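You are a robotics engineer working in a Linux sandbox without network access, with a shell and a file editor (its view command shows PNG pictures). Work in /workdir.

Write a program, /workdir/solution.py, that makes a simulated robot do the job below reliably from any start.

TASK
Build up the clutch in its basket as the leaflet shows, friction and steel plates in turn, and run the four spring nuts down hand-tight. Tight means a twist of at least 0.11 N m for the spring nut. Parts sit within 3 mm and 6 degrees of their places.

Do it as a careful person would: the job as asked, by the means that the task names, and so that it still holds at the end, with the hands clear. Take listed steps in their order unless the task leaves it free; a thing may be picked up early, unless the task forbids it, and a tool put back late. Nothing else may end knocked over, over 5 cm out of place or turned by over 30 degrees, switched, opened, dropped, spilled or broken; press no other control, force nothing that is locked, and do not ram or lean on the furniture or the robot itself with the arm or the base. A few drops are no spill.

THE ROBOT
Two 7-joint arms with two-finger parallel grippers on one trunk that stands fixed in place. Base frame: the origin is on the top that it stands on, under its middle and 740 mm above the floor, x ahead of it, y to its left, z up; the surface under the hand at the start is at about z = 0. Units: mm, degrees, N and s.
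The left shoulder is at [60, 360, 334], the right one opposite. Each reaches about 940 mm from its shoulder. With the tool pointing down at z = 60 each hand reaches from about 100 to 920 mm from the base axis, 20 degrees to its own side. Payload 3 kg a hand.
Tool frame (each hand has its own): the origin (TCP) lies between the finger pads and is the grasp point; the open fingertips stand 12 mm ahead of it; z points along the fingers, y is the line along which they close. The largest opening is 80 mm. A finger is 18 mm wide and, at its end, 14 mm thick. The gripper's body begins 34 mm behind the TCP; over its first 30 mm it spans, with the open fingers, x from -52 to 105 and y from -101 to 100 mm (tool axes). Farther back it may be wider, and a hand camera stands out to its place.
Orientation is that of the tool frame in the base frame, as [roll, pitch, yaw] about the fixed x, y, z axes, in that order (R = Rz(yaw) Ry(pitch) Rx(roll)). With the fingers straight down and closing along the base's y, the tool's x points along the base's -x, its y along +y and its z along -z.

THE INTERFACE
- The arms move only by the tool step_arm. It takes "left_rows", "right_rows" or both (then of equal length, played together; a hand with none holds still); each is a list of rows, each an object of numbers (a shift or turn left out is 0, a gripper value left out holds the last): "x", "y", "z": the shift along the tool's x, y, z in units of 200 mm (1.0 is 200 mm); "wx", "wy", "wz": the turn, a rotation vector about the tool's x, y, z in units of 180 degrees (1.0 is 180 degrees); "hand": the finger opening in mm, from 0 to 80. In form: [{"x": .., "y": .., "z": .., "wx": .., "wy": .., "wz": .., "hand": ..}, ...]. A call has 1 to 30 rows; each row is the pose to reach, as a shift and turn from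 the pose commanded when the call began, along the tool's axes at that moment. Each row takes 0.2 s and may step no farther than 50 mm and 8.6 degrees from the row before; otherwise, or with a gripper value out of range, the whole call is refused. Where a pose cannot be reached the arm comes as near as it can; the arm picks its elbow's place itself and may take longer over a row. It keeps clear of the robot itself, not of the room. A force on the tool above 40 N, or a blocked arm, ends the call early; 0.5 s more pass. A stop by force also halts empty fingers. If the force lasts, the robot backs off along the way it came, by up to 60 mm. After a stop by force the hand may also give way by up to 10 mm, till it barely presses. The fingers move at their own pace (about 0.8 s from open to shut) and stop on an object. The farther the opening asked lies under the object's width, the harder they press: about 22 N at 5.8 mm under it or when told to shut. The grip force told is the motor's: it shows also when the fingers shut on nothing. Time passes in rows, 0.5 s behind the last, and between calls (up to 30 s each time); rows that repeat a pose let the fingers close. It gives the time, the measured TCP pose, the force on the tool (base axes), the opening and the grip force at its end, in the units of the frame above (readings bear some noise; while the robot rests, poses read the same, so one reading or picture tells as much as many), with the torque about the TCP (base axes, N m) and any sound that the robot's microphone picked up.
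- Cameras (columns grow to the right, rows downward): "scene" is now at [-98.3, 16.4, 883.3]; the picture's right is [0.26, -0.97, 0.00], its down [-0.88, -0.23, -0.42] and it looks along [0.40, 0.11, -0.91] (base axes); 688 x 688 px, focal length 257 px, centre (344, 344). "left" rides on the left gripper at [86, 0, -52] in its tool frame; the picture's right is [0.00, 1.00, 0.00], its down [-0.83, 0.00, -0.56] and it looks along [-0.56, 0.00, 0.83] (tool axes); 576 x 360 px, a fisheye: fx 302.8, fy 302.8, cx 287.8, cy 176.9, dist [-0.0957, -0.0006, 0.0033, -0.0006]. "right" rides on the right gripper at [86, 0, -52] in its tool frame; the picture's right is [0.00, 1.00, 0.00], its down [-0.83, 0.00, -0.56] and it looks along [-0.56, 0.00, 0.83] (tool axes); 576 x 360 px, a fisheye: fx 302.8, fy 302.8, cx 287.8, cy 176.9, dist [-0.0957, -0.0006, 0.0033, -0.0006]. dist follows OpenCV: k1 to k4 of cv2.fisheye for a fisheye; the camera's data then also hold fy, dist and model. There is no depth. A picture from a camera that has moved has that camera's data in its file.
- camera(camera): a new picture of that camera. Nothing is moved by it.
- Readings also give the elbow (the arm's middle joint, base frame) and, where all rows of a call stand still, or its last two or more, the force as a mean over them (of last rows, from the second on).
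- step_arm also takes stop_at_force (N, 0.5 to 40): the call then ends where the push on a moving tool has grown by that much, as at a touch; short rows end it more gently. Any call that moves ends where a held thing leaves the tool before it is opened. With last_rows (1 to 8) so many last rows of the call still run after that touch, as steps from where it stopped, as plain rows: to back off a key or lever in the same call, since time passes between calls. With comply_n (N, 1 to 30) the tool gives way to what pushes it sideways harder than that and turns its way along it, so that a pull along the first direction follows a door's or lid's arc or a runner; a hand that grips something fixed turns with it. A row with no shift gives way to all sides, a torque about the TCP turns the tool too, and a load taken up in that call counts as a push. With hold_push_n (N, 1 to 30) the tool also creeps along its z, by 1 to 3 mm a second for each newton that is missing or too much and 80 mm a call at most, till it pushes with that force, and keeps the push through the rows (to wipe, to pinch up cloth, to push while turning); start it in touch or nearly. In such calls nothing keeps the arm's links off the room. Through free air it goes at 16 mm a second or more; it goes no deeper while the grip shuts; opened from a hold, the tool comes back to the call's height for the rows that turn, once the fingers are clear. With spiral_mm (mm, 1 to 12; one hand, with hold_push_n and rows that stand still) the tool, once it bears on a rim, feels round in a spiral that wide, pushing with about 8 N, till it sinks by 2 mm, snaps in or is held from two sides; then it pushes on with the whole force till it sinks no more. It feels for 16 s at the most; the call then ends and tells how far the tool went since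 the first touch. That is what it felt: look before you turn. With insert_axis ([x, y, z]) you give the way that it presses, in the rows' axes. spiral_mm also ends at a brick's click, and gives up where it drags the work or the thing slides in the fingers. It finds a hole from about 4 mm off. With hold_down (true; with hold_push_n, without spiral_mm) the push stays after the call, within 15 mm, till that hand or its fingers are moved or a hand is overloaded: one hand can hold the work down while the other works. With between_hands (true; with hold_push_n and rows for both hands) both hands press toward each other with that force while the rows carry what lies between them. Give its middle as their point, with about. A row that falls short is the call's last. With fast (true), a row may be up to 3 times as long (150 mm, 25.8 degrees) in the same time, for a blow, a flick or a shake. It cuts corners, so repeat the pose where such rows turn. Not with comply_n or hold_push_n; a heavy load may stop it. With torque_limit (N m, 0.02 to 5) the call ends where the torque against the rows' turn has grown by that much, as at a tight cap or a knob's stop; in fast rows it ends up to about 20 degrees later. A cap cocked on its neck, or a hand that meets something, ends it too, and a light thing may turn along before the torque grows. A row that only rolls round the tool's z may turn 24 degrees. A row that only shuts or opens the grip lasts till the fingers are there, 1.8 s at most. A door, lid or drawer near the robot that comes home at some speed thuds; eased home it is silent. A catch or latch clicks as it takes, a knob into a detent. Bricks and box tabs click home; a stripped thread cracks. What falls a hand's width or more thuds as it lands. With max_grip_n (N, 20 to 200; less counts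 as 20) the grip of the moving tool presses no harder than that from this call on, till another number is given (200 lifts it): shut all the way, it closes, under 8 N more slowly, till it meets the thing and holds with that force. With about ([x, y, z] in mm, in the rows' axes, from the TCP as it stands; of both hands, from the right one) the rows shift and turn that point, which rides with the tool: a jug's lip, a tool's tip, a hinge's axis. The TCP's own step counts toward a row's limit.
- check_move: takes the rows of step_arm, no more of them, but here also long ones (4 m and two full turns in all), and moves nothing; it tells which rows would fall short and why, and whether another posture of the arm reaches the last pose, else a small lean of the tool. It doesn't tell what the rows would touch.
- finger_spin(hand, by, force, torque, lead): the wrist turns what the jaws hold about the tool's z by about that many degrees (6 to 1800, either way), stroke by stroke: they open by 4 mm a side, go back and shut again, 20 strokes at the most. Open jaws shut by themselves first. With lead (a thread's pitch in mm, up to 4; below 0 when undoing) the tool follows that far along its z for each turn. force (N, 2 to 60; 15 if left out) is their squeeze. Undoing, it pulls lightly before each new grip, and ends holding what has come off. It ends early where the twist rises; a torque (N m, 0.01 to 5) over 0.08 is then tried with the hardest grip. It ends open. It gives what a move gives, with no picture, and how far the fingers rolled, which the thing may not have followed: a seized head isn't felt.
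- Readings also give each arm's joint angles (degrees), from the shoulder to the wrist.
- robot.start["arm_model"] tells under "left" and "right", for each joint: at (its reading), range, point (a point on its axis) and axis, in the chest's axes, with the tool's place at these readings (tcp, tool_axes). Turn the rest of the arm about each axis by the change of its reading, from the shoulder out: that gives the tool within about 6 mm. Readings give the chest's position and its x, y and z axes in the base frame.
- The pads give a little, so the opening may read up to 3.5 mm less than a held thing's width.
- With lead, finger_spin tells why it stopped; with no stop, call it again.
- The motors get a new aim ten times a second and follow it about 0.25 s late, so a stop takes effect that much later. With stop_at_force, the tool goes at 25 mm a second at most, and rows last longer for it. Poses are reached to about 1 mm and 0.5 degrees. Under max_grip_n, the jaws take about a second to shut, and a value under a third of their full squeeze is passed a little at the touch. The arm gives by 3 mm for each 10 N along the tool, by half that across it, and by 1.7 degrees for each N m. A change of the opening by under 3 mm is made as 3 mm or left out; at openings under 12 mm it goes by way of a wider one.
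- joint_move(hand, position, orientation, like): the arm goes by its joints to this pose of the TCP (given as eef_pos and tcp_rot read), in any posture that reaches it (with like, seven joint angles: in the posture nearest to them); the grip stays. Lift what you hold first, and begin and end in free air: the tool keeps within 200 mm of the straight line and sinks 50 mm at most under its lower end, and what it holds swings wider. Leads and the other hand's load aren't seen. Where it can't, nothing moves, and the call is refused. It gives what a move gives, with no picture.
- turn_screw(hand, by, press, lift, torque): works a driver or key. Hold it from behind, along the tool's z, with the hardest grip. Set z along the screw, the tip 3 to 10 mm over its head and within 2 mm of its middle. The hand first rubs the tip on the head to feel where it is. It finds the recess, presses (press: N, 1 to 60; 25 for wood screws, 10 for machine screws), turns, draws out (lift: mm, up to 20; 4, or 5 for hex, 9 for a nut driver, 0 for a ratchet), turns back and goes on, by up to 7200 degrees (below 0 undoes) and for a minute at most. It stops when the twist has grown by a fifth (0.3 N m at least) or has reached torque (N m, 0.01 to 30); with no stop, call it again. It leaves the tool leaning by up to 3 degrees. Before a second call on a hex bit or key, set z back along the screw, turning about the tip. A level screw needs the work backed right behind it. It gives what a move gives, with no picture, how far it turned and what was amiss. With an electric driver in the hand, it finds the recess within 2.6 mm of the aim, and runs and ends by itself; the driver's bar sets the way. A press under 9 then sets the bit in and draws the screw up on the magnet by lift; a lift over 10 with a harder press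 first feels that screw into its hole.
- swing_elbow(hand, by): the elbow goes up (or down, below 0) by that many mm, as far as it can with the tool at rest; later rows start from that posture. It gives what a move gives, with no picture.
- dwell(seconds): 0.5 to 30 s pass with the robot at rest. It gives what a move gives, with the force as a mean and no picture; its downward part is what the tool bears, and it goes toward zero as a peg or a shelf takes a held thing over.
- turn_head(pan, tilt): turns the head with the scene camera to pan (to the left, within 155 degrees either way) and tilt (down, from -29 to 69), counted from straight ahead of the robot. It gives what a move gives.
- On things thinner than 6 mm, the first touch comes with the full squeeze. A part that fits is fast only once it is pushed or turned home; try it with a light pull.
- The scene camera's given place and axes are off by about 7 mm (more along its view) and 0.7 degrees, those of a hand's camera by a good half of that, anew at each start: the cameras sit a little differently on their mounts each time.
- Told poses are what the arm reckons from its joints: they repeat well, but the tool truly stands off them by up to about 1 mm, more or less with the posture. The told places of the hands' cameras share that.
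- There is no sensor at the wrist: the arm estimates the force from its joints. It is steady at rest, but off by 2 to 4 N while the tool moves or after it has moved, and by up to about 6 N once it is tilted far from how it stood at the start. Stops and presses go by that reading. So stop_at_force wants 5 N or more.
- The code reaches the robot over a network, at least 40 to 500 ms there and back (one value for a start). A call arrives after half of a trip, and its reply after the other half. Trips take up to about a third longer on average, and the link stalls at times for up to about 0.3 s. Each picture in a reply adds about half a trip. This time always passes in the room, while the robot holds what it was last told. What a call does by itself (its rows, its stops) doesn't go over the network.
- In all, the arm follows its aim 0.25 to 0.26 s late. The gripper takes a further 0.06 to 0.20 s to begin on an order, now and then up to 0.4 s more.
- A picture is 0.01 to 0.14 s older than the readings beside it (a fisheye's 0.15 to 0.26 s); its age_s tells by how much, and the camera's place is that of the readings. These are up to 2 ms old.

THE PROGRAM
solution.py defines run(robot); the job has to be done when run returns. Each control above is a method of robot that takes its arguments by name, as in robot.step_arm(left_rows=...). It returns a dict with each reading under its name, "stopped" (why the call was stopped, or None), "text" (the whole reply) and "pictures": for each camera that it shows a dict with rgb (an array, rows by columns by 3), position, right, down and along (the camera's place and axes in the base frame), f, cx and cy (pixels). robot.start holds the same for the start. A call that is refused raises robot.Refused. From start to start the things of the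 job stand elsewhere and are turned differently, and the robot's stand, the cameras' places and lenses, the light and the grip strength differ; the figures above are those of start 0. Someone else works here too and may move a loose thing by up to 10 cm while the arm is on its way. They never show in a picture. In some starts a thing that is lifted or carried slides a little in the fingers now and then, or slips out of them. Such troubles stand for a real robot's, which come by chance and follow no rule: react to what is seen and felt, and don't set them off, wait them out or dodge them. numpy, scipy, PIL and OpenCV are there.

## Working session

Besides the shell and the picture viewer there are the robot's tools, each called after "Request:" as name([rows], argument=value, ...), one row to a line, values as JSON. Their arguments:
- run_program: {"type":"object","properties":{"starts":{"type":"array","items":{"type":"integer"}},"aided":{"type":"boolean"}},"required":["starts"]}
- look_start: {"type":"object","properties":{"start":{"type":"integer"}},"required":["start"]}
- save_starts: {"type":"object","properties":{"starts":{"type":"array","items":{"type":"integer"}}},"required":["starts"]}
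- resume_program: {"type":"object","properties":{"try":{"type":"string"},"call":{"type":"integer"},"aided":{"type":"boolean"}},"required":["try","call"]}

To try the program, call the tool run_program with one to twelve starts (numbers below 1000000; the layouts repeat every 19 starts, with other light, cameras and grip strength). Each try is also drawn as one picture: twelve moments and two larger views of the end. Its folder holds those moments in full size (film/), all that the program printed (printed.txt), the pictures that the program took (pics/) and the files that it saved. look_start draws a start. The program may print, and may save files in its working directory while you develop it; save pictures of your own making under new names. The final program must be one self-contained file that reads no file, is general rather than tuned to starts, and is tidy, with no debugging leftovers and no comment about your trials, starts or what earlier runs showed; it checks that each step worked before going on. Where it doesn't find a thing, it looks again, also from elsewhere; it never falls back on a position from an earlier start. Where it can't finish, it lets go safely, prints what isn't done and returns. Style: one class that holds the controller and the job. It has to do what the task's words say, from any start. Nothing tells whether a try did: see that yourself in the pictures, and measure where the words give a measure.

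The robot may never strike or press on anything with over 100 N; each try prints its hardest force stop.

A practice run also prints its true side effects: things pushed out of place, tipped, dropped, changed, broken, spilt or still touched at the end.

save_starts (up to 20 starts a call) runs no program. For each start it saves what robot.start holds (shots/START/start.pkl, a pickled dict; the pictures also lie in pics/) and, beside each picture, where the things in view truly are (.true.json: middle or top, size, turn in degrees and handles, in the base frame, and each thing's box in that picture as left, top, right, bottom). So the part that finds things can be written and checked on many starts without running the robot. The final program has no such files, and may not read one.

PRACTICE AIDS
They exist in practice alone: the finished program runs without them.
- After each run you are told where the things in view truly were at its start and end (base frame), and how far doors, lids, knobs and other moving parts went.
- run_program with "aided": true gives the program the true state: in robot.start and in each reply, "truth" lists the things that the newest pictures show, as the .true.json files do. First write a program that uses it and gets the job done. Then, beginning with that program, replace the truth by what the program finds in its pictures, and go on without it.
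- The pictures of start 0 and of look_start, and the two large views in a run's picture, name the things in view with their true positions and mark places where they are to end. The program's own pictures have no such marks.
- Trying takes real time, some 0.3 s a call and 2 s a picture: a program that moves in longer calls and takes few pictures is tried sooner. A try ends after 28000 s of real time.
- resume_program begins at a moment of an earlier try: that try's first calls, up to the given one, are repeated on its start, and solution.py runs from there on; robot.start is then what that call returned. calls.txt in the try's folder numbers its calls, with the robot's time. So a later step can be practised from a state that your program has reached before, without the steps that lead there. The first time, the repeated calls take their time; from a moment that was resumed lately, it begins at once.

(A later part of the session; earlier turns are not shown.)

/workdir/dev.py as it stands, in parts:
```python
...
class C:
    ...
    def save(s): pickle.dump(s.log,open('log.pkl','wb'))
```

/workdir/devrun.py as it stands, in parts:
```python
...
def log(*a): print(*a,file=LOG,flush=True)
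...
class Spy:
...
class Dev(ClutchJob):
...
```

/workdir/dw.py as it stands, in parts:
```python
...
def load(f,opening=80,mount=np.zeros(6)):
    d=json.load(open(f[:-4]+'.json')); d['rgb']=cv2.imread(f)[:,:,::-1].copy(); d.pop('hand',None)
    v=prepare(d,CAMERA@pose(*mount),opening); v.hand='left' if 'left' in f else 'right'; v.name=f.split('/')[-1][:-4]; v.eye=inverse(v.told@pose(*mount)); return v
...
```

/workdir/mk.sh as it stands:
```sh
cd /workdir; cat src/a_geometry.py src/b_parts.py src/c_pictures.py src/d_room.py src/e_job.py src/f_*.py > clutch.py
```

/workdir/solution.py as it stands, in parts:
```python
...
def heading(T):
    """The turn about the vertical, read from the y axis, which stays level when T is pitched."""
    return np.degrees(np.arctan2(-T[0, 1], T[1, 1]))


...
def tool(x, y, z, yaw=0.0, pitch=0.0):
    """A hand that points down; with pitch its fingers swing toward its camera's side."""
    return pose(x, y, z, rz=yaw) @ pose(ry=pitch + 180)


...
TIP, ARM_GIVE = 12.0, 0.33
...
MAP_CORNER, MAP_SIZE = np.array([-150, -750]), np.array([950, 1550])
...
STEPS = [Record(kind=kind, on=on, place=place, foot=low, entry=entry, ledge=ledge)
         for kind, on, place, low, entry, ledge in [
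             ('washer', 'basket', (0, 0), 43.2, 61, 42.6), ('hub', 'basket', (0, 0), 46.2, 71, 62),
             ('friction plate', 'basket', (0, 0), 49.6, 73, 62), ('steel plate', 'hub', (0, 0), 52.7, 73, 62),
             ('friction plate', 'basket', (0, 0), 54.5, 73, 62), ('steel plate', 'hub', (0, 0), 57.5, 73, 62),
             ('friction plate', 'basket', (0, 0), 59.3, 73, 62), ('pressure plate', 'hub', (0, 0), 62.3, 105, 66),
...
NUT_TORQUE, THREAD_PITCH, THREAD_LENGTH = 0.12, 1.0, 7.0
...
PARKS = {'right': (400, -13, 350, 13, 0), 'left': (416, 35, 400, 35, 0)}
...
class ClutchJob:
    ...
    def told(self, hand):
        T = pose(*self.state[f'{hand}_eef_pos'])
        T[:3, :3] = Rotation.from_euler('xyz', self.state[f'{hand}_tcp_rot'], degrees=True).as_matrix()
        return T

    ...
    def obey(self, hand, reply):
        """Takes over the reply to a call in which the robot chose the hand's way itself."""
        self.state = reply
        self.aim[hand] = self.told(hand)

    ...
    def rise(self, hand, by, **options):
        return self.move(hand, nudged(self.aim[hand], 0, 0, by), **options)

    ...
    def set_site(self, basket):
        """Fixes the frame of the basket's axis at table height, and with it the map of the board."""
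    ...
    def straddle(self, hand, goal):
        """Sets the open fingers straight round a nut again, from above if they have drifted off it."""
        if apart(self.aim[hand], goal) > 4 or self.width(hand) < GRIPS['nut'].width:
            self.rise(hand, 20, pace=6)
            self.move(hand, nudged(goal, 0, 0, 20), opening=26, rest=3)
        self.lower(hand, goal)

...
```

```bash
cd /workdir; sed -n 380,680p runs/049_start136/calls.txt | awk '{printf "%s %s %s | ", $1,$2,$3,$4; if (NR%6==0) print ""}'; head -3 runs/049_start136/calls.txt; cat mkdev.sh; cat lg.sh
```

```text
380 1372.5 s | 381 1375.1 s | 382 1376.1 s | 383 1376.2 s | 384 1377.5 s | 385 1381.6 s | 
386 1382.8 s | 387 1382.9 s | 388 1384.9 s | 389 1426.8 s | 390 1427.8 s | 391 1477.6 s | 
392 1478.6 s | 393 1528.0 s | 394 1529.0 s | 395 1594.3 s | 396 1595.1 s | 397 1655.3 s | 
398 1656.2 s | 399 1676.0 s | 400 1677.0 s | 401 1678.3 s | 402 1679.5 s | 403 1696.3 s | 
404 1697.6 s | 405 1698.9 s | 406 1699.7 s | 407 1715.0 s | 408 1715.8 s | 409 1716.6 s | 
410 1717.4 s | 411 1733.0 s | 412 1733.8 s | 413 1735.1 s | 414 1736.0 s | 415 1752.3 s | 
416 1753.1 s | 417 1754.4 s | 418 1755.2 s | 419 1769.4 s | 420 1770.2 s | 421 1771.5 s | 
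422 1772.3 s | 423 1773.1 s | 424 1773.9 s | 425 1774.7 s | 426 1774.8 s | 427 1776.0 s | 
428 1776.1 s | 429 1777.4 s | 430 1777.5 s | 431 1778.6 s | 432 1778.7 s | 433 1779.6 s | 
434 1779.7 s | 435 1780.6 s | 436 1780.7 s | 437 1781.6 s | 438 1781.7 s | 439 1791.2 s | 
440 1792.0 s | 441 1792.1 s | 442 1792.2 s | 443 1793.0 s | 444 1794.7 s | 445 1795.4 s | 
446 1795.5 s | 447 1795.7 s | 448 1795.8 s | 449 1795.9 s | 450 1796.0 s | 451 1796.9 s | 
452 1798.5 s | 453 1799.3 s | 454 1799.4 s | 455 1799.5 s | 456 1799.7 s | 457 1799.8 s | 
458 1799.9 s | 459 1800.0 s | 460 1800.9 s | 461 1802.5 s | 462 1803.3 s | 463 1803.4 s | 
464 1803.6 s | 465 1803.7 s | 466 1803.8 s | 467 1803.9 s | 468 1804.1 s | 469 1804.2 s | 
470 1804.4 s | 471 1804.5 s | 472 1805.3 s | 473 1806.9 s | 474 1807.7 s | 475 1807.8 s | 
476 1807.9 s | 477 1808.1 s | 478 1808.2 s | 479 1808.3 s | 480 1808.5 s | 481 1808.6 s | 
482 1808.8 s | 483 1813.4 s | 484 1815.6 s | 485 1817.2 s | 486 1819.7 s | 487 1819.8 s | 
488 1819.9 s | 489 1820.1 s | 490 1820.2 s | 491 1820.3 s | 492 1820.5 s | 493 1820.6 s | 
494 1820.7 s | 495 1821.5 s | 496 1823.2 s | 497 1824.0 s | 498 1824.1 s | 499 1824.3 s | 
500 1824.4 s | 501 1824.5 s | 502 1824.6 s | 503 1824.8 s | 504 1824.9 s | 505 1825.1 s | 
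506 1830.0 s | 507 1835.7 s | 508 1836.6 s | 509 1836.7 s | 510 1836.8 s | 511 1837.0 s | 
512 1837.1 s | 513 1837.2 s | 514 1837.4 s | 515 1837.5 s | 516 1837.7 s | 517 1837.8 s | 
518 1838.0 s | 519 1842.8 s | 520 1848.4 s | 521 1849.4 s | 522 1849.5 s | 523 1849.6 s | 
524 1849.7 s | 525 1849.9 s | 526 1850.0 s | 527 1850.2 s | 528 1850.3 s | 529 1850.4 s | 
530 1850.5 s | 531 1850.7 s | 532 1855.5 s | 533 1861.1 s | 534 1862.0 s | 535 1862.1 s | 
536 1862.2 s | 537 1862.4 s | 538 1862.5 s | 539 1862.6 s | 540 1862.8 s | 541 1862.9 s | 
542 1863.0 s | 543 1863.1 s | 544 1863.2 s | 545 1864.0 s | 546 1865.6 s | 547 1866.4 s | 
548 1866.5 s | 549 1866.6 s | 550 1866.8 s | 551 1866.9 s | 552 1867.0 s | 553 1867.2 s | 
554 1867.3 s | 555 1867.5 s | 556 1868.3 s | 557 1869.9 s | 558 1870.7 s | 559 1870.8 s | 
560 1870.9 s | 561 1871.1 s | 562 1871.2 s | 563 1871.3 s | 564 1871.5 s | 565 1871.6 s | 
566 1871.7 s | 567 1872.5 s | 568 1874.1 s | 569 1874.9 s | 570 1875.0 s | 571 1875.2 s | 
572 1875.3 s | 573 1875.4 s | 574 1875.5 s | 575 1875.7 s | 576 1875.8 s | 577 1875.9 s | 
578 1880.5 s | 579 1886.1 s | 580 1887.0 s | 581 1887.1 s | 582 1887.2 s | 583 1887.4 s | 
584 1887.5 s | 585 1887.6 s | 586 1887.8 s | 587 1887.9 s | 588 1888.0 s | 589 1888.2 s | 
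590 1889.0 s | 591 1889.8 s | 592 1889.9 s | 593 1890.8 s | 594 1891.0 s | 595 1891.9 s | 
596 1892.0 s | 597 1892.9 s | 598 1893.0 s | 599 1893.8 s | 600 1894.7 s | 601 1897.9 s | 
602 1898.0 s | 603 1901.1 s | 604 1901.2 s | 605 1902.2 s | 606 1902.3 s | 607 1908.6 s | 
608 1909.5 s | 609 1910.3 s | 610 1910.5 s | 611 1911.7 s | 612 1912.5 s | 613 1913.5 s | 
614 1913.6 s | 615 1929.0 s | 616 1929.8 s | 617 1931.1 s | 618 1932.1 s | 619 1986.4 s | 
620 1987.2 s | 621 1988.0 s | 622 1989.4 s | 623 2012.6 s | 624 2013.5 s | 625 2028.5 s | 
626 2029.2 s | 627 2049.0 s | 628 2049.8 s | 629 2053.2 s | 630 2054.4 s | 631 2058.0 s | 
632 2059.8 s | 633 2061.4 s | 634 2066.8 s | 635 2066.9 s | 636 2070.7 s | 637 2070.8 s | 
638 2074.8 s | 639 2074.9 s | 640 2081.0 s | 641 2081.1 s | 642 2085.4 s | 643 2085.5 s | 
644 2098.8 s | 645 2098.8 s | 646 2101.9 s | 647 2102.0 s | 648 2102.9 s | 649 2104.6 s | 
650 2107.6 s | 651 2108.3 s | 652 2109.7 s | 653 2110.7 s | 654 2111.2 s | 655 2112.4 s | 
656 2113.5 s | 657 2114.0 s | 658 2119.0 s | 659 2120.6 s | 660 2120.7 s | 661 2124.1 s | 
662 2124.6 s | 663 2125.5 s | 664 2126.0 s | 665 2126.9 s | 666 2127.4 s | 667 2128.3 s | 
668 2128.8 s | 669 2129.8 s | 670 2130.2 s | 671 2131.2 s | 672 2131.6 s | 673 2135.2 s | 
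674 2136.4 s | 675 2136.5 s | 676 2139.9 s | 677 2140.4 s | 678 2141.3 s | 679 2141.8 s | 
680 2142.8 s | 1 4.0 s step_arm
2 5.4 s joint_move
3 8.2 s step_arm
cd /workdir; sh mk.sh
python3 - <<'P'
a=open('clutch.py').read()
b=open('devrun.py').read().replace("sys.path.insert(0,'/workdir')\n","").replace("import clutch\nfrom clutch import *\n","")
open('solution.py','w').write(a+'\n\n'+b)
P
#!/bin/sh
# compact view of a log
grep -av "gather" $1/log.txt | sed -e 's/site=<[^>]*> //; s/ ax [-0-9. ]*>/>/g; s/thing={.*} aim/aim/; s/stopped in row [0-9]* ([a-z]* hand): //; s/{kind=//; s/ pose=/ /' | grep -av "step_a [lr] .* w [0-9. ]*$" | cut -c1-${2:-250}
```

```bash
cd /workdir; sed -n 245,322p src/f_work.py; ls runs/049_start136/film; ls runs/049_start136/pics | awk 'NR>0' | grep -v json | tr '\n' ' ' | cut -c1-3000
```

```text
    def lower(self, hand, *goals, pace=2, force=6):
        """Feels down to the last of the poses; tells how far above it the hand has come to rest."""
        self.move(hand, *goals, pace=pace, stop_at_force=force)
        return self.told(hand)[2, 3] - goals[-1][2, 3]

    def holding(self, hand, play=3):
        return abs(self.width(hand) - self.load.width) < play

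    def let_go(self, hand, rise=LOOK_HEIGHT):
        self.set_fingers(hand, self.load.opening)
        self.load = None
        self.move(hand, backed(self.aim[hand], 12), backed(self.aim[hand], rise), pace=12, rest=1)

    def keeps_hold(self, hand):
        """Whether the load is still in the hand; if it has slipped out, looks for it below."""
        if self.load is not None and not self.holding(hand):
            self.last_seen[self.load.kind] = self.told(hand)
            self.fallen.add(self.load.kind)
            self.load.opening = 80
            self.let_go(hand, max(150 - self.aim[hand][2, 3], 12))
            self.notice(self.look(hand))
        return self.load is not None

    def bring(self, hand, goal):
        """Carries the load to a pose, at the second go from a fresh posture; tells whether it has arrived."""
        for _ in range(2):
            arrived = self.travel(hand, goal)
            if not self.keeps_hold(hand) or arrived:
                return self.load is not None
            self.park(hand)
            if not self.keeps_hold(hand):
                break
        return False

    def pick(self, plan):
        """Looks at the planned thing from close by and lifts it; tells whether the hand holds it."""
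        hand, thing, expected = plan.hand, plan.thing, plan.thing.pose
        self.last_seen[thing.kind] = expected
        self.misses.append(plan)
        if not self.travel(hand, backed(plan.pose, LOOK_HEIGHT), min(plan.opening + abs(plan.pitch) / 2, 80)):
            return False
        far = self.look(hand)
        self.notice(far, thing)
        if not any(t is thing for t in self.loose):
            return False
        period = (180 if thing.kind == 'spring' else 360) if lying(expected) else PARTS[thing.kind].period
        turn = wrap(facing(thing.pose) - facing(expected), period) if period else 0
        if apart(thing.pose, expected) > 12 or abs(turn) > 20 or abs(lean(thing.pose) - lean(expected)) > 45:
            self.misses.pop()
            return False
        take = self.grasp(thing, self.maps(thing), plan.yaw + turn, plan.pitch, *plan.offset)
        if take is None:
            return False
        self.move(hand, backed(take.pose, 30), opening=take.opening, pace=12, rest=1)
        self.forget(thing)
        if not self.grip(hand, thing, take, far):
            self.notice(self.look(hand))
            return False
        self.misses.pop()
        path = [backed(take.pose, 30)]
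        if thing.pose[2, 3] > 66 and PARTS[thing.kind].radius < 15 and apart(thing.pose, self.site) > 35:
            # A part that has fallen on the pressure plate is drawn out from under the lifter.
            out = 8 * (thing.pose - self.site)[:2, 3] / apart(thing.pose, self.site)
            path = [backed(take.pose, 7), *(nudged(backed(take.pose, rise), *out) for rise in (10, 30))]
        self.move(hand, *path, pace=12)
        return self.keeps_hold(hand)

    def grip(self, hand, thing, take, far):
        """Goes down round a thing and grips it; if that fails, goes up again empty."""
        if self.lower(hand, *[backed(take.pose, rise) for rise in (4.5, 3, 1.5, 0)], pace=4) > 1.6:
            self.move(hand, backed(take.pose, LOOK_HEIGHT), pace=12, rest=1)
            return False
        self.set_fingers(hand, 0 if take.opening > take.width else take.width + 9)
        self.load = Record(kind=thing.kind, width=take.width, opening=take.opening, origin=take.pose, hand=hand)
        if not self.holding(hand, take.play):
            self.let_go(hand)
            return False
00_0s.png
01_51s.png
02_114s.png
03_168s.png
04_265s.png
05_412s.png
06_668s.png
07_958s.png
08_1317s.png
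09_1655s.png
10_2099s.png
11_2610s.png
000_left.png 000_right.png 000_scene.png 005_right.png 008_right.png 010_right.png 013_right.png 015_right.png 018_right.png 021_right.png 024_right.png 031_left.png 034_left.png 036_left.png 039_left.png 041_left.png 044_left.png 046_left.png 055_right.png 062_left.png 066_left.png 071_left.png 077_left.png 085_right.png 090_right.png 094_right.png 100_right.png 103_right.png 108_right.png 113_right.png 119_right.png 122_right.png 127_right.png 131_right.png 137_right.png 140_right.png 145_right.png 149_right.png 155_right.png 158_right.png 163_right.png 167_right.png 173_right.png 178_left.png 183_left.png 187_left.png 193_left.png 196_left.png 200_left.png 207_left.png 214_right.png 218_right.png 222_right.png 228_right.png 235_left.png 239_left.png 243_left.png 249_left.png 252_left.png 256_left.png 261_left.png 266_left.png 272_right.png 276_right.png 280_right.png 285_right.png 292_left.png 296_left.png 300_left.png 306_left.png 311_right.png 315_right.png 320_right.png 325_right.png 328_right.png 332_right.png 336_right.png 368_right.png 371_right.png 375_right.png 381_right.png 384_right.png 388_right.png 392_right.png 418_right.png 421_right.png 425_right.png 431_right.png 434_right.png 438_right.png 442_right.png 485_right.png 487_right.png 489_right.png 491_right.png 493_right.png 495_right.png 497_right.png 652_right.png 654_right.png 656_right.png 658_right.png 662_left.png 664_left.png 666_left.png 670_right.png 674_right.png 696_right.png 698_right.png 700_right.png 702_right.png 704_right.png 707_right.png 709_right.png 752_right.png 754_right.png 756_right.png 758_right.png 762_left.png 764_left.png 766_left.png 770_right.png 772_right.png 774_right.png 789_right.png 797_right.png 800_right.png 804_right.png 810_right.png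 813_right.png 817_right.png 821_right.png 843_right.png 846_right.png 850_right.png 854_right.png 859_right.png 862_right.png 866_right.png 870_right.png 877_right.png 
```

View /workdir/runs/049_start136/film/09_1655s.png

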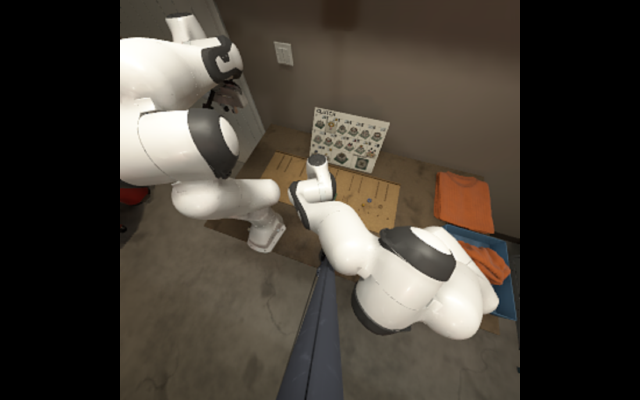

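```bash
cd /workdir; awk '$1>=300 && $1<=425 {printf "%s %s %s | ", $1,$2,$4; if (NR%6==0) print ""}' runs/049_start136/calls.txt; echo; grep -a "finger" runs/048_start120/log.txt | head -30 | cut -c1-330; cat devrun.py
```

```text
300 719.6 step_arm | 
301 762.4 finger_spin | 302 763.2 step_arm | 303 840.0 finger_spin | 304 840.9 step_arm | 305 908.9 finger_spin | 306 909.7 step_arm | 
307 925.2 finger_spin | 308 926.1 step_arm | 309 945.6 finger_spin | 310 946.4 step_arm | 311 951.4 step_arm | 312 952.4 step_arm | 
313 956.0 step_arm | 314 957.8 step_arm | 315 959.4 step_arm | 316 962.0 step_arm | 317 962.3 camera | 318 965.4 check_move | 
319 968.6 step_arm | 320 968.7 camera | 321 970.1 step_arm | 322 972.8 step_arm | 323 973.8 step_arm | 324 973.9 camera | 
325 975.2 step_arm | 326 977.6 step_arm | 327 980.5 step_arm | 328 981.5 step_arm | 329 983.5 step_arm | 330 983.5 camera | 
331 986.9 check_move | 332 988.9 step_arm | 333 989.0 camera | 334 990.6 step_arm | 335 993.2 step_arm | 336 994.4 step_arm | 
337 994.5 camera | 338 995.8 step_arm | 339 999.0 step_arm | 340 1000.2 step_arm | 341 1000.3 camera | 342 1002.3 step_arm | 
343 1049.9 finger_spin | 344 1050.9 step_arm | 345 1100.1 finger_spin | 346 1100.9 step_arm | 347 1150.1 finger_spin | 348 1150.9 step_arm | 
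349 1216.9 finger_spin | 350 1217.7 step_arm | 351 1268.6 finger_spin | 352 1269.4 step_arm | 353 1316.8 finger_spin | 354 1317.7 step_arm | 
355 1328.7 finger_spin | 356 1329.5 step_arm | 357 1334.7 step_arm | 358 1335.9 step_arm | 359 1339.3 step_arm | 360 1340.7 step_arm | 
361 1342.3 step_arm | 362 1345.0 step_arm | 363 1345.1 camera | 364 1347.2 check_move | 365 1351.4 step_arm | 366 1351.5 camera | 
367 1353.0 step_arm | 368 1355.6 step_arm | 369 1356.8 step_arm | 370 1356.9 camera | 371 1358.2 step_arm | 372 1360.6 step_arm | 
373 1363.4 step_arm | 374 1364.4 step_arm | 375 1366.4 step_arm | 376 1366.5 camera | 377 1368.8 check_move | 378 1371.0 step_arm | 
379 1371.1 camera | 380 1372.5 step_arm | 381 1375.1 step_arm | 382 1376.1 step_arm | 383 1376.2 camera | 384 1377.5 step_arm | 
385 1381.6 step_arm | 386 1382.8 step_arm | 387 1382.9 camera | 388 1384.9 step_arm | 389 1426.8 finger_spin | 390 1427.8 step_arm | 
391 1477.6 finger_spin | 392 1478.6 step_arm | 393 1528.0 finger_spin | 394 1529.0 step_arm | 395 1594.3 finger_spin | 396 1595.1 step_arm | 
397 1655.3 finger_spin | 398 1656.2 step_arm | 399 1676.0 finger_spin | 400 1677.0 step_arm | 401 1678.3 step_arm | 402 1679.5 step_arm | 
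403 1696.3 finger_spin | 404 1697.6 step_arm | 405 1698.9 step_arm | 406 1699.7 step_arm | 407 1715.0 finger_spin | 408 1715.8 step_arm | 
409 1716.6 step_arm | 410 1717.4 step_arm | 411 1733.0 finger_spin | 412 1733.8 step_arm | 413 1735.1 step_arm | 414 1736.0 step_arm | 
415 1752.3 finger_spin | 416 1753.1 step_arm | 417 1754.4 step_arm | 418 1755.2 step_arm | 419 1769.4 finger_spin | 420 1770.2 step_arm | 
421 1771.5 step_arm | 422 1772.3 step_arm | 423 1773.1 step_arm | 424 1773.9 step_arm | 425 1774.7 step_arm | 
   #349 t692 spin [300.5, 148.1, 118.2] [-179.8, 0.4, 134.5] F [0.1, -0.3, 1.1] M [0.01, -0.03, 0.01] w 25.2 None {'fingers rolled': 720.0, 'strokes': 5}
   #351 t743 spin [300.7, 147.8, 113.0] [-179.3, -0.3, 134.2] F [0.4, -0.2, 0.5] M [0.11, 0.02, 0.19] w 25.2 None {'fingers rolled': 720.0, 'strokes': 5}
   #353 t793 spin [301.0, 147.4, 113.3] [-179.9, 0.0, 133.9] F [-1.5, 0.6, 1.1] M [-0.08, -0.1, -0.06] w 25.2 None {'fingers rolled': 720.0, 'strokes': 5}
   #355 t818 spin [299.8, 148.2, 114.6] [-179.9, 0.6, -42.0] F [0.2, 0.2, -1.9] M [0.09, -0.11, 0.07] w 25.2 the twist at the wrist rose to the torque asked for {'fingers rolled': 50.0, 'strokes': 2}
   #357 t834 spin [300.5, 147.6, 115.3] [-180.0, 0.2, -43.0] F [-0.1, 0.6, 0.1] M [0.05, -0.23, -0.26] w 25.2 the twist at the wrist rose to the torque asked for {'fingers rolled': 53.0, 'strokes': 2}
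   #359 t845 spin [301.8, 147.2, 115.1] [-179.9, 0.0, 167.3] F [-0.2, -0.6, -0.7] M [0.16, -0.06, -0.08] w 25.2 None {'fingers rolled': 150.0, 'strokes': 2}
   #393 t954 spin [263.0, 111.5, 120.1] [179.6, -1.1, -45.2] F [0.2, -0.6, -1.2] M [0.1, 0.03, -0.12] w 24.8 None {'fingers rolled': 720.0, 'strokes': 6}
   #395 t1004 spin [263.5, 111.7, 114.0] [-179.7, 0.3, -45.9] F [-0.3, 0.0, -0.4] M [-0.06, -0.06, -0.03] w 25.2 None {'fingers rolled': 720.0, 'strokes': 6}
   #397 t1054 spin [263.1, 111.6, 113.6] [179.9, 0.8, -45.7] F [-1.2, -0.7, -0.6] M [0.15, -0.35, 0.07] w 25.2 None {'fingers rolled': 720.0, 'strokes': 6}
   #399 t1070 spin [263.4, 111.3, 114.8] [-179.9, -0.2, -35.9] F [-1.9, 0.1, 0.0] M [0.06, -0.16, 0.07] w 25.2 the twist at the wrist rose to the torque asked for {'fingers rolled': 43.0, 'strokes': 2}
   #401 t1086 spin [263.2, 111.9, 114.4] [-180.0, -0.3, -37.2] F [0.8, -0.1, -0.7] M [0.0, -0.05, 0.07] w 25.2 the twist at the wrist rose to the torque asked for {'fingers rolled': 49.0, 'strokes': 2}
   #403 t1097 spin [263.6, 111.7, 114.5] [-179.9, 0.2, 172.9] F [0.5, -0.9, 0.8] M [0.11, -0.09, -0.06] w 25.2 None {'fingers rolled': 150.0, 'strokes': 2}
   #437 t1200 spin [264.4, 148.3, 118.0] [-179.2, 0.6, 134.5] F [1.4, 0.4, 0.0] M [0.08, 0.04, 0.03] w 25.2 None {'fingers rolled': 720.0, 'strokes': 5}
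   #439 t1251 spin [263.8, 148.9, 112.8] [-179.3, -0.1, 134.0] F [-1.5, 0.4, -0.3] M [0.08, -0.26, -0.02] w 25.2 None {'fingers rolled': 720.0, 'strokes': 5}
   #441 t1302 spin [264.0, 148.7, 112.8] [-179.9, -0.6, 133.9] F [1.1, -0.5, 0.9] M [0.09, 0.13, -0.03] w 24.8 None {'fingers rolled': 720.0, 'strokes': 5}
   #443 t1326 spin [263.6, 148.7, 114.1] [180.0, 0.0, -34.2] F [0.6, 0.0, -0.3] M [0.1, -0.07, -0.11] w 25.2 the twist at the wrist rose to the torque asked for {'fingers rolled': 39.0, 'strokes': 2}
   #445 t1342 spin [264.5, 148.4, 114.8] [179.9, 0.2, -31.7] F [-0.3, 0.1, -0.2] M [0.0, -0.05, -0.13] w 25.2 the twist at the wrist rose to the torque asked for {'fingers rolled': 49.0, 'strokes': 2}
   #447 t1353 spin [264.2, 147.9, 115.0] [-180.0, 0.2, 178.6] F [-0.2, -0.4, 0.2] M [0.3, 0.03, -0.13] w 25.2 None {'fingers rolled': 150.0, 'strokes': 2}
   #515 t1525 spin [300.9, 111.4, 118.9] [179.8, -1.5, -45.5] F [-0.5, -0.5, 1.0] M [0.15, 0.08, 0.16] w 25.2 None {'fingers rolled': 720.0, 'strokes': 6}
   #517 t1576 spin [300.0, 111.2, 112.7] [-179.5, 0.4, -45.6] F [-0.6, -0.2, 0.2] M [0.03, -0.21, -0.09] w 25.2 None {'fingers rolled': 720.0, 'strokes': 6}
   #519 t1627 spin [300.0, 110.9, 114.1] [179.4, 0.4, -45.9] F [-1.5, 0.1, 0.1] M [0.15, -0.09, 0.16] w 25.2 None {'fingers rolled': 720.0, 'strokes': 6}
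   #521 t1644 spin [300.5, 110.4, 114.8] [179.9, -0.2, -45.9] F [-1.4, -1.8, -0.6] M [0.27, -0.37, -0.06] w 25.2 the twist at the wrist rose to the torque asked for {'fingers rolled': 53.0, 'strokes': 2}
   #523 t1685 spin [299.8, 111.5, 114.4] [180.0, 0.0, -90.4] F [0.9, 0.5, 0.5] M [-0.15, 0.01, -0.14] w 25.2 the twist at the wrist rose to the torque asked for {'fingers rolled': 210.0, 'strokes': 6}
   #525 t1697 spin [299.1, 111.1, 115.2] [-179.9, -0.2, 119.5] F [-0.4, -1.1, -0.9] M [0.24, -0.02, -0.17] w 25.2 None {'fingers rolled': 150.0, 'strokes': 2}
"""Development wrapper: traces the job into log.txt, pickles its state, resumes from a pickle."""
import sys,os,pickle,time,traceback,resource,json
sys.path.insert(0,'/workdir')
import numpy as np
import clutch
from clutch import *
cv2.setNumThreads(1)
np.set_printoptions(precision=2,suppress=True,linewidth=220)
LOG=None
def log(*a): print(*a,file=LOG,flush=True)
NAMES={'thrust washer':'washer','clutch hub':'hub','lifter plate':'lifter','clutch spring':'spring','release bearing':'bearing','push pin':'pin','spring nut':'nut'}
def short(v):
    if isinstance(v,np.ndarray) and v.shape==(4,4):
        if v[2,2]<-0.3 and abs(v[2,1])<0.3: return '<%.1f %.1f %.1f yaw %.1f tilt %.1f>'%(*v[:3,3],heading(v),180-lean(v))
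        return '<%.2f %.2f %.2f yaw %.1f lean %.1f ax %.2f %.2f>'%(*v[:3,3],heading(v),lean(v),*v[:2,2])
    if isinstance(v,Record):
        if hasattr(v,'rgb'): return 'view%s'%getattr(v,'n','')
        if hasattr(v,'slabs'): return 'part'
        return '{'+' '.join('%s=%s'%(k,short(x)) for k,x in vars(v).items() if k not in('body','votes','place','entry','on','play','opening','yaw'))+'}'
    if isinstance(v,(list,tuple)): return '['+', '.join(map(short,v))+']' if len(v)<7 else '[..%d]'%len(v)
    if isinstance(v,np.ndarray) and v.size>20: return 'array'
    if isinstance(v,(float,np.floating)): return '%.2f'%v
    return str(v)
class Spy:
    def __init__(s,robot,n=0): s.r=robot; s.start=robot.start; s.Refused=robot.Refused; s.n=n; s.truth=[]; s.t=0
    def __getattr__(s,name):
        def call(**kw):
            s.n+=1
            try: r=getattr(s.r,name)(**kw)
            except s.Refused as e: log('   #%d'%s.n,name,'REFUSED',e); raise
            s.t=r.get('time_s',s.t)
            if r.get('truth'): s.truth=r['truth']
            h='left' if 'left_rows' in kw or kw.get('hand')=='left' else 'right'
            extra={k:v for k,v in r.items() if not k.startswith(('left_','right_','chest','head','text','time','pict','stopped','truth')) and 'joints allow' not in k and k!='stops so far'}
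            if name=='check_move':
                if 'every row' not in r['text']: log('   #%d check'%s.n,str(extra)[:330])
            elif name=='finger_spin': log('   #%d t%.0f'%(s.n,s.t),'spin',r[h+'_eef_pos'],r[h+'_tcp_rot'],'F',r[h+'_contact_force'],'M',r[h+'_wrist_torque'],'w',r[h+'_grip_width'],r['stopped'],extra)
            elif name!='camera' and (r['stopped'] or extra or name!='step_arm' or len(kw)>1 or (len(kw[h+'_rows'])==1 and 'hand' in kw[h+'_rows'][0])):
                log('   #%d t%.0f'%(s.n,s.t),name[:6],h[0],r[h+'_eef_pos'],'F',r[h+'_contact_force'],'M',r[h+'_wrist_torque'],'w',r[h+'_grip_width'],r[h+'_grip_force'],('aim '+short(s.job.aim[h])) if 0 else '',str(r['stopped'] or '').replace('the force on the tool changed by as much as was asked; the commanded pose now lies on the row\'s line, as far along as the tool got','FORCE')[:260],str(extra)[:300] if extra else '')
            return r
        return call
class Dev(ClutchJob):
    def look(s,hand):
        v=super().look(hand); v.n=s.robot.n
        pickle.dump(dict(n=v.n,hand=hand,eye=v.eye,width=s.width(hand),tool=s.told(hand),mount=numbers(s.mount[hand]),position=v.position,truth=s.robot.truth,load=s.load and Record(**{k:x for k,x in vars(s.load).items() if k!='body'}),fitted=s.fitted,site=s.seen_site.get(hand),loose=s.loose),open('looks.pkl','ab'))
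        return v
    def truth(s,kind,T):
        c=[t for t in s.robot.truth if NAMES.get(t['name'],t['name'])==kind]
        if c: t=min(c,key=lambda t:np.linalg.norm(t['centre']-T[:3,3])); log('      truth',kind,t['centre'],t['yaw'],t['tilt'])
    def work_on(s,step):
        pickle.dump({k:v for k,v in vars(s).items() if k not in('robot','state','floor') and not callable(v)},open('job_%d.pkl'%s.robot.n,'wb'))
        log('== step',len(s.fitted),step.kind,'call',s.robot.n,'t %.0f cpu %.0f'%(s.robot.t,time.process_time()))
        if len(s.fitted)>s.stop_after: raise KeyError('dev stop')
        return super().work_on(step)
    def notice(s,view,wanted=None):
        old=list(s.loose); super().notice(view,wanted)
        for t in s.loose:
            if t is wanted or not any(t is o for o in old): log('   seen' if t is wanted else '   new',short(view),short(t))
        for o in old:
            if not any(t is o for t in s.loose): log('   gone',short(view),short(o))
        if wanted: s.truth(wanted.kind,wanted.pose)
    def sight_assembly(s,view,kind,placed,*a,**k):
        r=super().sight_assembly(view,kind,placed,*a,**k); S=s.seen_site[view.hand]
        log('   sight',short(view),'moved',np.round(numbers(inverse(pose(*placed[:3,3]))@r.pose@inverse(placed)@pose(*placed[:3,3])),1),short(r.pose),'[%.2f]'%r.share,'site %.1f %.1f %.1f %.1f'%(*S[:3,3],heading(S)),*['%s %.1f %.1f %.1f'%(t.kind,*t.pose[:2,3],wrap(heading(t.pose),90)) for t in s.fitted if t.kind in('hub','lifter')]); s.truth(kind,r.pose); return r
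    def survey(s):
        if not getattr(s,'resumed',0): super().survey()
    def start_afresh(s,step):
        log('== AFRESH',step.kind,s.robot.n); super().start_afresh(step)
    def park(s,hand):
        if hand not in s.parked: log('   park',hand,np.round(s.state[hand+'_joint angles']))
        super().park(hand)
def traced(name):
    f=getattr(Dev,name)
    def g(s,*a,**k):
        r=f(s,*a,**k); log('  ',name,' '.join(short(x) for x in a if isinstance(x,str)),'->',short(r)); return r
    setattr(Dev,name,g)
for n in 'plan plan_clearing has_slid pick measure_hold insert solve_mount find_basket lower tighten sits perched take_again settle find_stray'.split():
    if hasattr(Dev,n): traced(n)
def run(robot,resume=None,stop_after=99,hook=None):
    global LOG
    LOG=open('log.txt','w')
    j=Dev(Spy(robot,int(resume.split('_')[-1][:-4]) if resume else 0)) if not resume or 'arm_model' in robot.start else None
    if resume:
        j=Dev.__new__(Dev); vars(j).update(pickle.load(open('/workdir/runs/'+resume,'rb'))); j.robot=Spy(robot,int(resume.split('_')[-1][:-4])); j.floor=np.zeros(MAP_SIZE,np.float32); j.resumed=1
        keep=j.fitted,j.seen_site; j.set_site(j.site); j.fitted,j.seen_site=keep
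        j.state=robot.start if 'left_eef_pos' in robot.start else j.robot.dwell(seconds=0.5)
    j.stop_after=stop_after
    try: (hook or Dev.run)(j)
    except Exception: log(traceback.format_exc()); print(traceback.format_exc()[-700:])
    if getattr(j.robot,'truth',None): log('END',[(t['name'],t['centre'],t['yaw'],t['tilt']) for t in j.robot.truth])
    print('fitted',len(j.fitted)-1,'calls',j.robot.n,'t %.0f cpu %.0f mem %d'%(j.robot.t,time.process_time(),resource.getrusage(0).ru_maxrss/1024))
```

```bash
cd /workdir; python3 - <<'P'
from PIL import Image, ImageDraw
names=[438,442,485,652,670,674,696,709,752]
im=Image.new('RGB',(576*3,360*3))
for i,n in enumerate(names):
    p=Image.open(f'runs/049_start136/pics/{n}_right.png').convert('RGB'); ImageDraw.Draw(p).text((5,5),str(n),fill=(255,255,0)); im.paste(p,(576*(i%3),360*(i//3)))
im.save('v/s136.png')
P
```

```text
(no output)
```

View /workdir/v/s136.png

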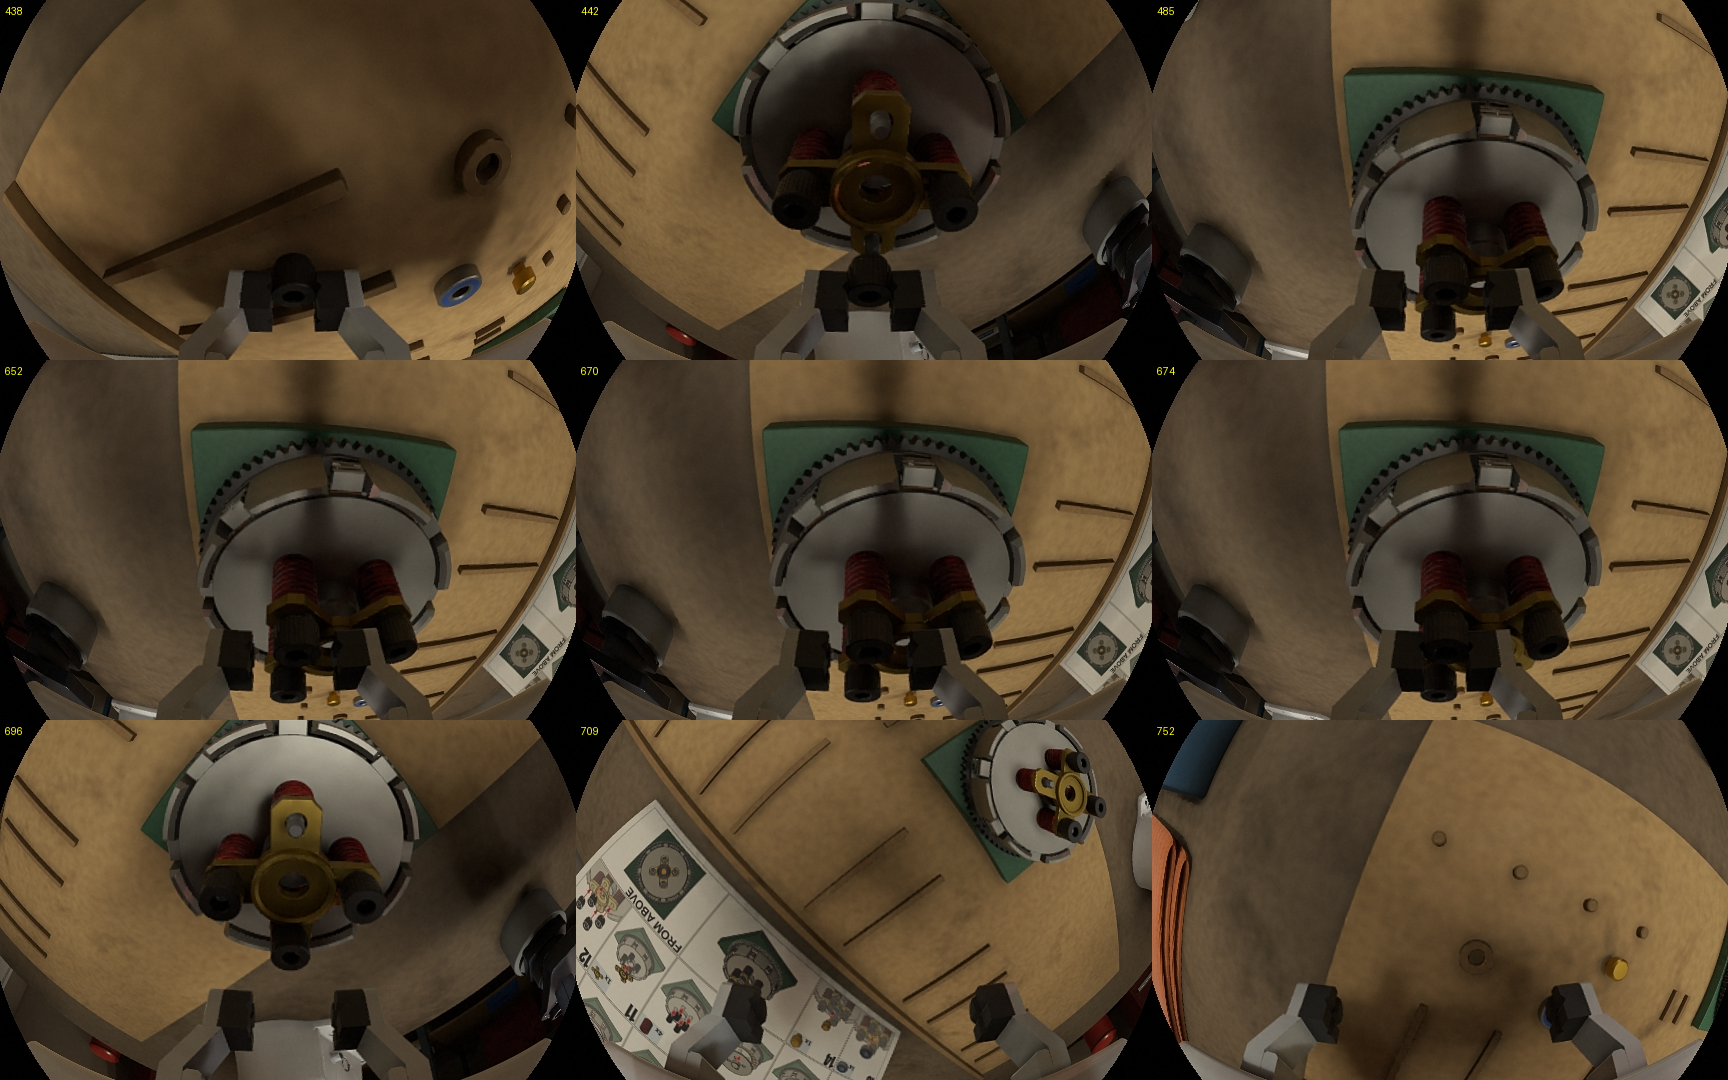

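```bash
cd /workdir; ls runs/048_start122/*.pkl | tr '\n' ' '; grep -a "== step" runs/048_start122/log.txt | tail -12; cat src/d_room.py | head -80
```

```text
runs/048_start122/job_110.pkl runs/048_start122/job_126.pkl runs/048_start122/job_142.pkl runs/048_start122/job_160.pkl runs/048_start122/job_173.pkl runs/048_start122/job_179.pkl runs/048_start122/job_197.pkl runs/048_start122/job_216.pkl runs/048_start122/job_235.pkl runs/048_start122/job_251.pkl runs/048_start122/job_269.pkl runs/048_start122/job_282.pkl runs/048_start122/job_300.pkl runs/048_start122/job_317.pkl runs/048_start122/job_333.pkl runs/048_start122/job_346.pkl runs/048_start122/job_35.pkl runs/048_start122/job_377.pkl runs/048_start122/job_393.pkl runs/048_start122/job_428.pkl runs/048_start122/job_445.pkl runs/048_start122/job_476.pkl runs/048_start122/job_495.pkl runs/048_start122/job_512.pkl runs/048_start122/job_547.pkl runs/048_start122/job_563.pkl runs/048_start122/job_581.pkl runs/048_start122/job_61.pkl runs/048_start122/job_78.pkl runs/048_start122/job_94.pkl runs/048_start122/looks.pkl == step 14 nut call 333 t 671 cpu 40
== step 14 nut call 346 t 696 cpu 44
== step 15 nut call 377 t 933 cpu 48
== step 15 nut call 393 t 971 cpu 52
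== step 16 nut call 428 t 1217 cpu 56
== step 16 nut call 445 t 1252 cpu 59
== step 17 nut call 476 t 1487 cpu 61
== step 17 nut call 495 t 1528 cpu 62
== step 17 nut call 512 t 1566 cpu 64
== step 18 bearing call 547 t 1810 cpu 66
== step 19 pin call 563 t 1834 cpu 67
== step 19 pin call 581 t 1863 cpu 69
# ---------------------------------------------------------------- the hand, the board and the leaflet's steps

def block(x0, x1, y0, y1, z0, z1, spacing):
    """Points on the faces of a box."""
    sides = [np.linspace(a, b, int((b - a) / spacing) + 2) for a, b in ((x0, x1), (y0, y1), (z0, z1))]
    grid = np.stack(np.meshgrid(*sides), -1)
    shell = np.ones(grid.shape[:3], bool)
    shell[1:-1, 1:-1, 1:-1] = False
    return grid[shell]


def hand_points(opening):
    finger = FINGER + [0, opening / 2, 0]
    return np.vstack([PALM, finger, finger * [1, -1, 1]])


def paint(heights, outline, top):
    """Raises a height map (1 mm cells) to top within the convex hull of some points."""
    hull = cv2.convexHull(np.int32(np.rint(outline[:, 1::-1] - MAP_CORNER[::-1])))
    column, row, width, height = cv2.boundingRect(np.clip(hull, 0, np.array(heights.shape[::-1], np.int32) - 1))
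    inside = cv2.fillConvexPoly(np.zeros((height, width), np.uint8), np.int32(hull - [column, row]), 1)
    window = heights[row:row + height, column:column + width]
    np.maximum(window, inside * np.float32(top), out=window)


def cells(points):
    return tuple(np.moveaxis(np.clip(np.rint(points[..., :2] - MAP_CORNER), 0, MAP_SIZE - 1).astype(int), -1, 0))


def height_at(heights, points):
    return heights[cells(points)]


def rests(part, heights, middle, reach):
    """For each lean of a part, the places within reach of a point in which it could rest so on a height map."""
    (turns, spacing), span, count = leans(part), int(part.radius + part.height / 2) // 2 + 1, int(reach) // 2
    steps = 2.0 * np.arange(-count - span, count + span + 1)
    grid = np.stack(np.meshgrid(middle[0] + steps, middle[1] + steps, indexing='ij'), -1)
    floor, grid = height_at(heights, grid), grid[span:-span, span:-span]
    levels = np.zeros((len(turns), *grid.shape[:2]), np.float32)
    for level, turn in zip(levels, turns):
        body, under = carry(turn, part.faces[::3]), np.full((2 * span + 1,) * 2, np.inf, np.float32)
        np.minimum.at(under, tuple(np.rint(body[:, :2] / 2).astype(int).T + span), body[:, 2])
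        for i, j in np.argwhere(under < np.inf):
            np.maximum(level, floor[i:i + len(grid), j:j + len(grid)] - under[i, j], out=level)
    axes = np.array([turn[:3, 2] for turn in turns])
    for level, turn in zip(levels, turns):
        # At rest, no small change of its lean lets the part sink.
        stable = level < levels[axes @ turn[:3, 2] > np.cos(np.radians(1.5 * spacing))].min(0) + 0.4
        stable &= np.linalg.norm(grid - middle[:2], axis=-1) < reach
        if stable.any():
            yield turn, np.c_[grid[stable], level[stable]]


def room(heights, placed, points):
    """How far the points of a placed body could sink before they touch the height map."""
    points = carry(placed, points)
    return np.min(points[:, 2] - height_at(heights, points))


def room_behind(heights, hand, points):
    """The least room that a hand has on its way back from a pose."""
    rises = (0, 15, 32, LOOK_HEIGHT) if lean(hand) < 175 else (0,)
    return min(room(heights, backed(hand, rise), points) for rise in rises)


def widened(heights, margin):
    return cv2.dilate(heights, cv2.getStructuringElement(cv2.MORPH_ELLIPSE if margin < 6 else 0, (2 * margin + 1,) * 2))


def circle(x, y, radius):
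    angles = np.linspace(0, 2 * np.pi, 32, endpoint=False)
    return np.c_[x + radius * np.cos(angles), y + radius * np.sin(angles), 0 * angles]


TIP, ARM_GIVE = 12.0, 0.33
CAMERA = pose(86, 0, -51.6) @ pose(ry=-34.22) @ pose(rz=90)
FINGER_PROFILE = [(-1, 13), (14, 13), (-1, -8), (36, -34), (8, -34)]
FINGER = np.vstack([block(-9, 9, 0, 13.5, -5, TIP, 2.5), block(-11, 11, 8, 30, -34, -20, 4),
                    *[block(-9, 9, 2, 14.5 + 0.7 * back, -5 - back, -5 - back, 3) for back in range(0, 15, 2)]])
```

```bash
cd /workdir; sh mkdev.sh; cp solution.py dev_base.py; cat >> solution.py <<'P'

_run=run
def run(robot):
    global LOG
    LOG=open('log.txt','w')
    j=Dev.__new__(Dev); vars(j).update(pickle.load(open('/workdir/runs/048_start122/job_445.pkl','rb'))); j.robot=Spy(robot,396); j.floor=np.zeros(MAP_SIZE,np.float32)
    keep=j.fitted,j.seen_site; j.set_site(j.site); j.fitted,j.seen_site=keep
    j.state=robot.start
    log(robot.start['text'])
    j.aim={h:j.told(h) for h in PARKS}
    h='right'
    def show(tag):
        r=j.state
        log(tag,'t',r['time_s'],r['right_eef_pos'],r['right_tcp_rot'],'J',r['right_joint angles'],'E',r['right_elbow'],'F',r['right_contact_force'],'M',r['right_wrist_torque'],'w',r['right_grip_width'],r['stopped'])
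    show('start')
    x,y,z=j.aim[h][:3,3]; z=STEPS[14].ledge+TIP+3.5
    log('xyz',x,y,z)
    for i in range(3):
        j.obey(h,j.robot.finger_spin(hand=h,by=720,torque=NUT_TORQUE,lead=THREAD_PITCH)); show('spin'); log(j.state['text'][:1500] if j.state['stopped'] else '')
        j.straddle(h,tool(x,y,z,heading(j.aim[h]))); show('straddle')
    j.robot.camera(camera='scene')
    j.rise(h,30,pace=6); show('rise'); log(j.state['text'])
P
```

```text
(no output)
```

Request:
resume_program(try="049_start136", call=396)

```text
start 136: the program ran to its end; ended at 1704 s after 12 calls; force stops 0; side effects: none; picture: runs/050_start136/film.png
truly, at the start (base frame, mm): thrust washer middle [340.0, 5.0, 18.0], turned -90.0 degrees; clutch hub middle [232.0, 284.0, 39.0], turned 159.0 degrees; friction plate middle [460.0, 450.0, 18.0], turned -90.0 degrees; steel plate middle [460.0, -30.0, 17.0], turned -90.0 degrees; friction plate middle [460.0, 290.0, 18.0], turned -90.0 degrees; steel plate middle [460.0, -190.0, 17.0], turned -90.0 degrees; friction plate middle [460.0, 130.0, 18.0], turned -90.0 degrees; pressure plate middle [238.0, 463.0, 17.0], turned -137.0 degrees; lifter plate middle [260.0, -5.0, 14.0], turned -90.0 degrees; clutch spring middle [226.0, -288.0, 21.0], turned 122.0 degrees; clutch spring middle [173.0, -103.0, 12.0], turned 105.0 degrees; clutch spring middle [90.0, -135.0, 12.0], turned 24.0 degrees; clutch spring middle [215.0, -216.0, 21.0], turned 6.0 degrees; release bearing middle [372.0, -130.0, 14.0], turned 72.0 degrees; push pin middle [327.0, -102.0, 18.0], turned -36.0 degrees; spring nut middle [261.0, -107.0, 17.0], turned 116.0 degrees
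truly, at the end (base frame, mm): thrust washer middle [283.0, 130.0, 45.0], turned -94.0 degrees; clutch hub middle [282.0, 130.0, 76.0], turned 178.0 degrees; friction plate middle [282.0, 130.0, 61.0], turned -91.0 degrees; steel plate middle [282.0, 130.0, 54.0], turned -90.0 degrees; friction plate middle [282.0, 130.0, 56.0], turned -91.0 degrees; steel plate middle [282.0, 130.0, 58.0], turned -91.0 degrees; friction plate middle [282.0, 130.0, 51.0], turned -91.0 degrees; pressure plate middle [282.0, 130.0, 70.0], turned 178.0 degrees; lifter plate middle [281.0, 131.0, 95.0], turned -2.0 degrees; clutch spring middle [263.0, 112.0, 78.0], turned -165.0 degrees; clutch spring middle [264.0, 150.0, 78.0], turned 133.0 degrees; clutch spring middle [301.0, 148.0, 78.0], turned 64.0 degrees; release bearing middle [372.0, -130.0, 14.0], turned 72.0 degrees; push pin middle [327.0, -102.0, 18.0], turned -36.0 degrees; spring nut middle [301.0, 148.0, 102.0], turned 95.0 degrees; spring nut middle [265.0, 149.0, 102.0], turned 164.0 degrees
```

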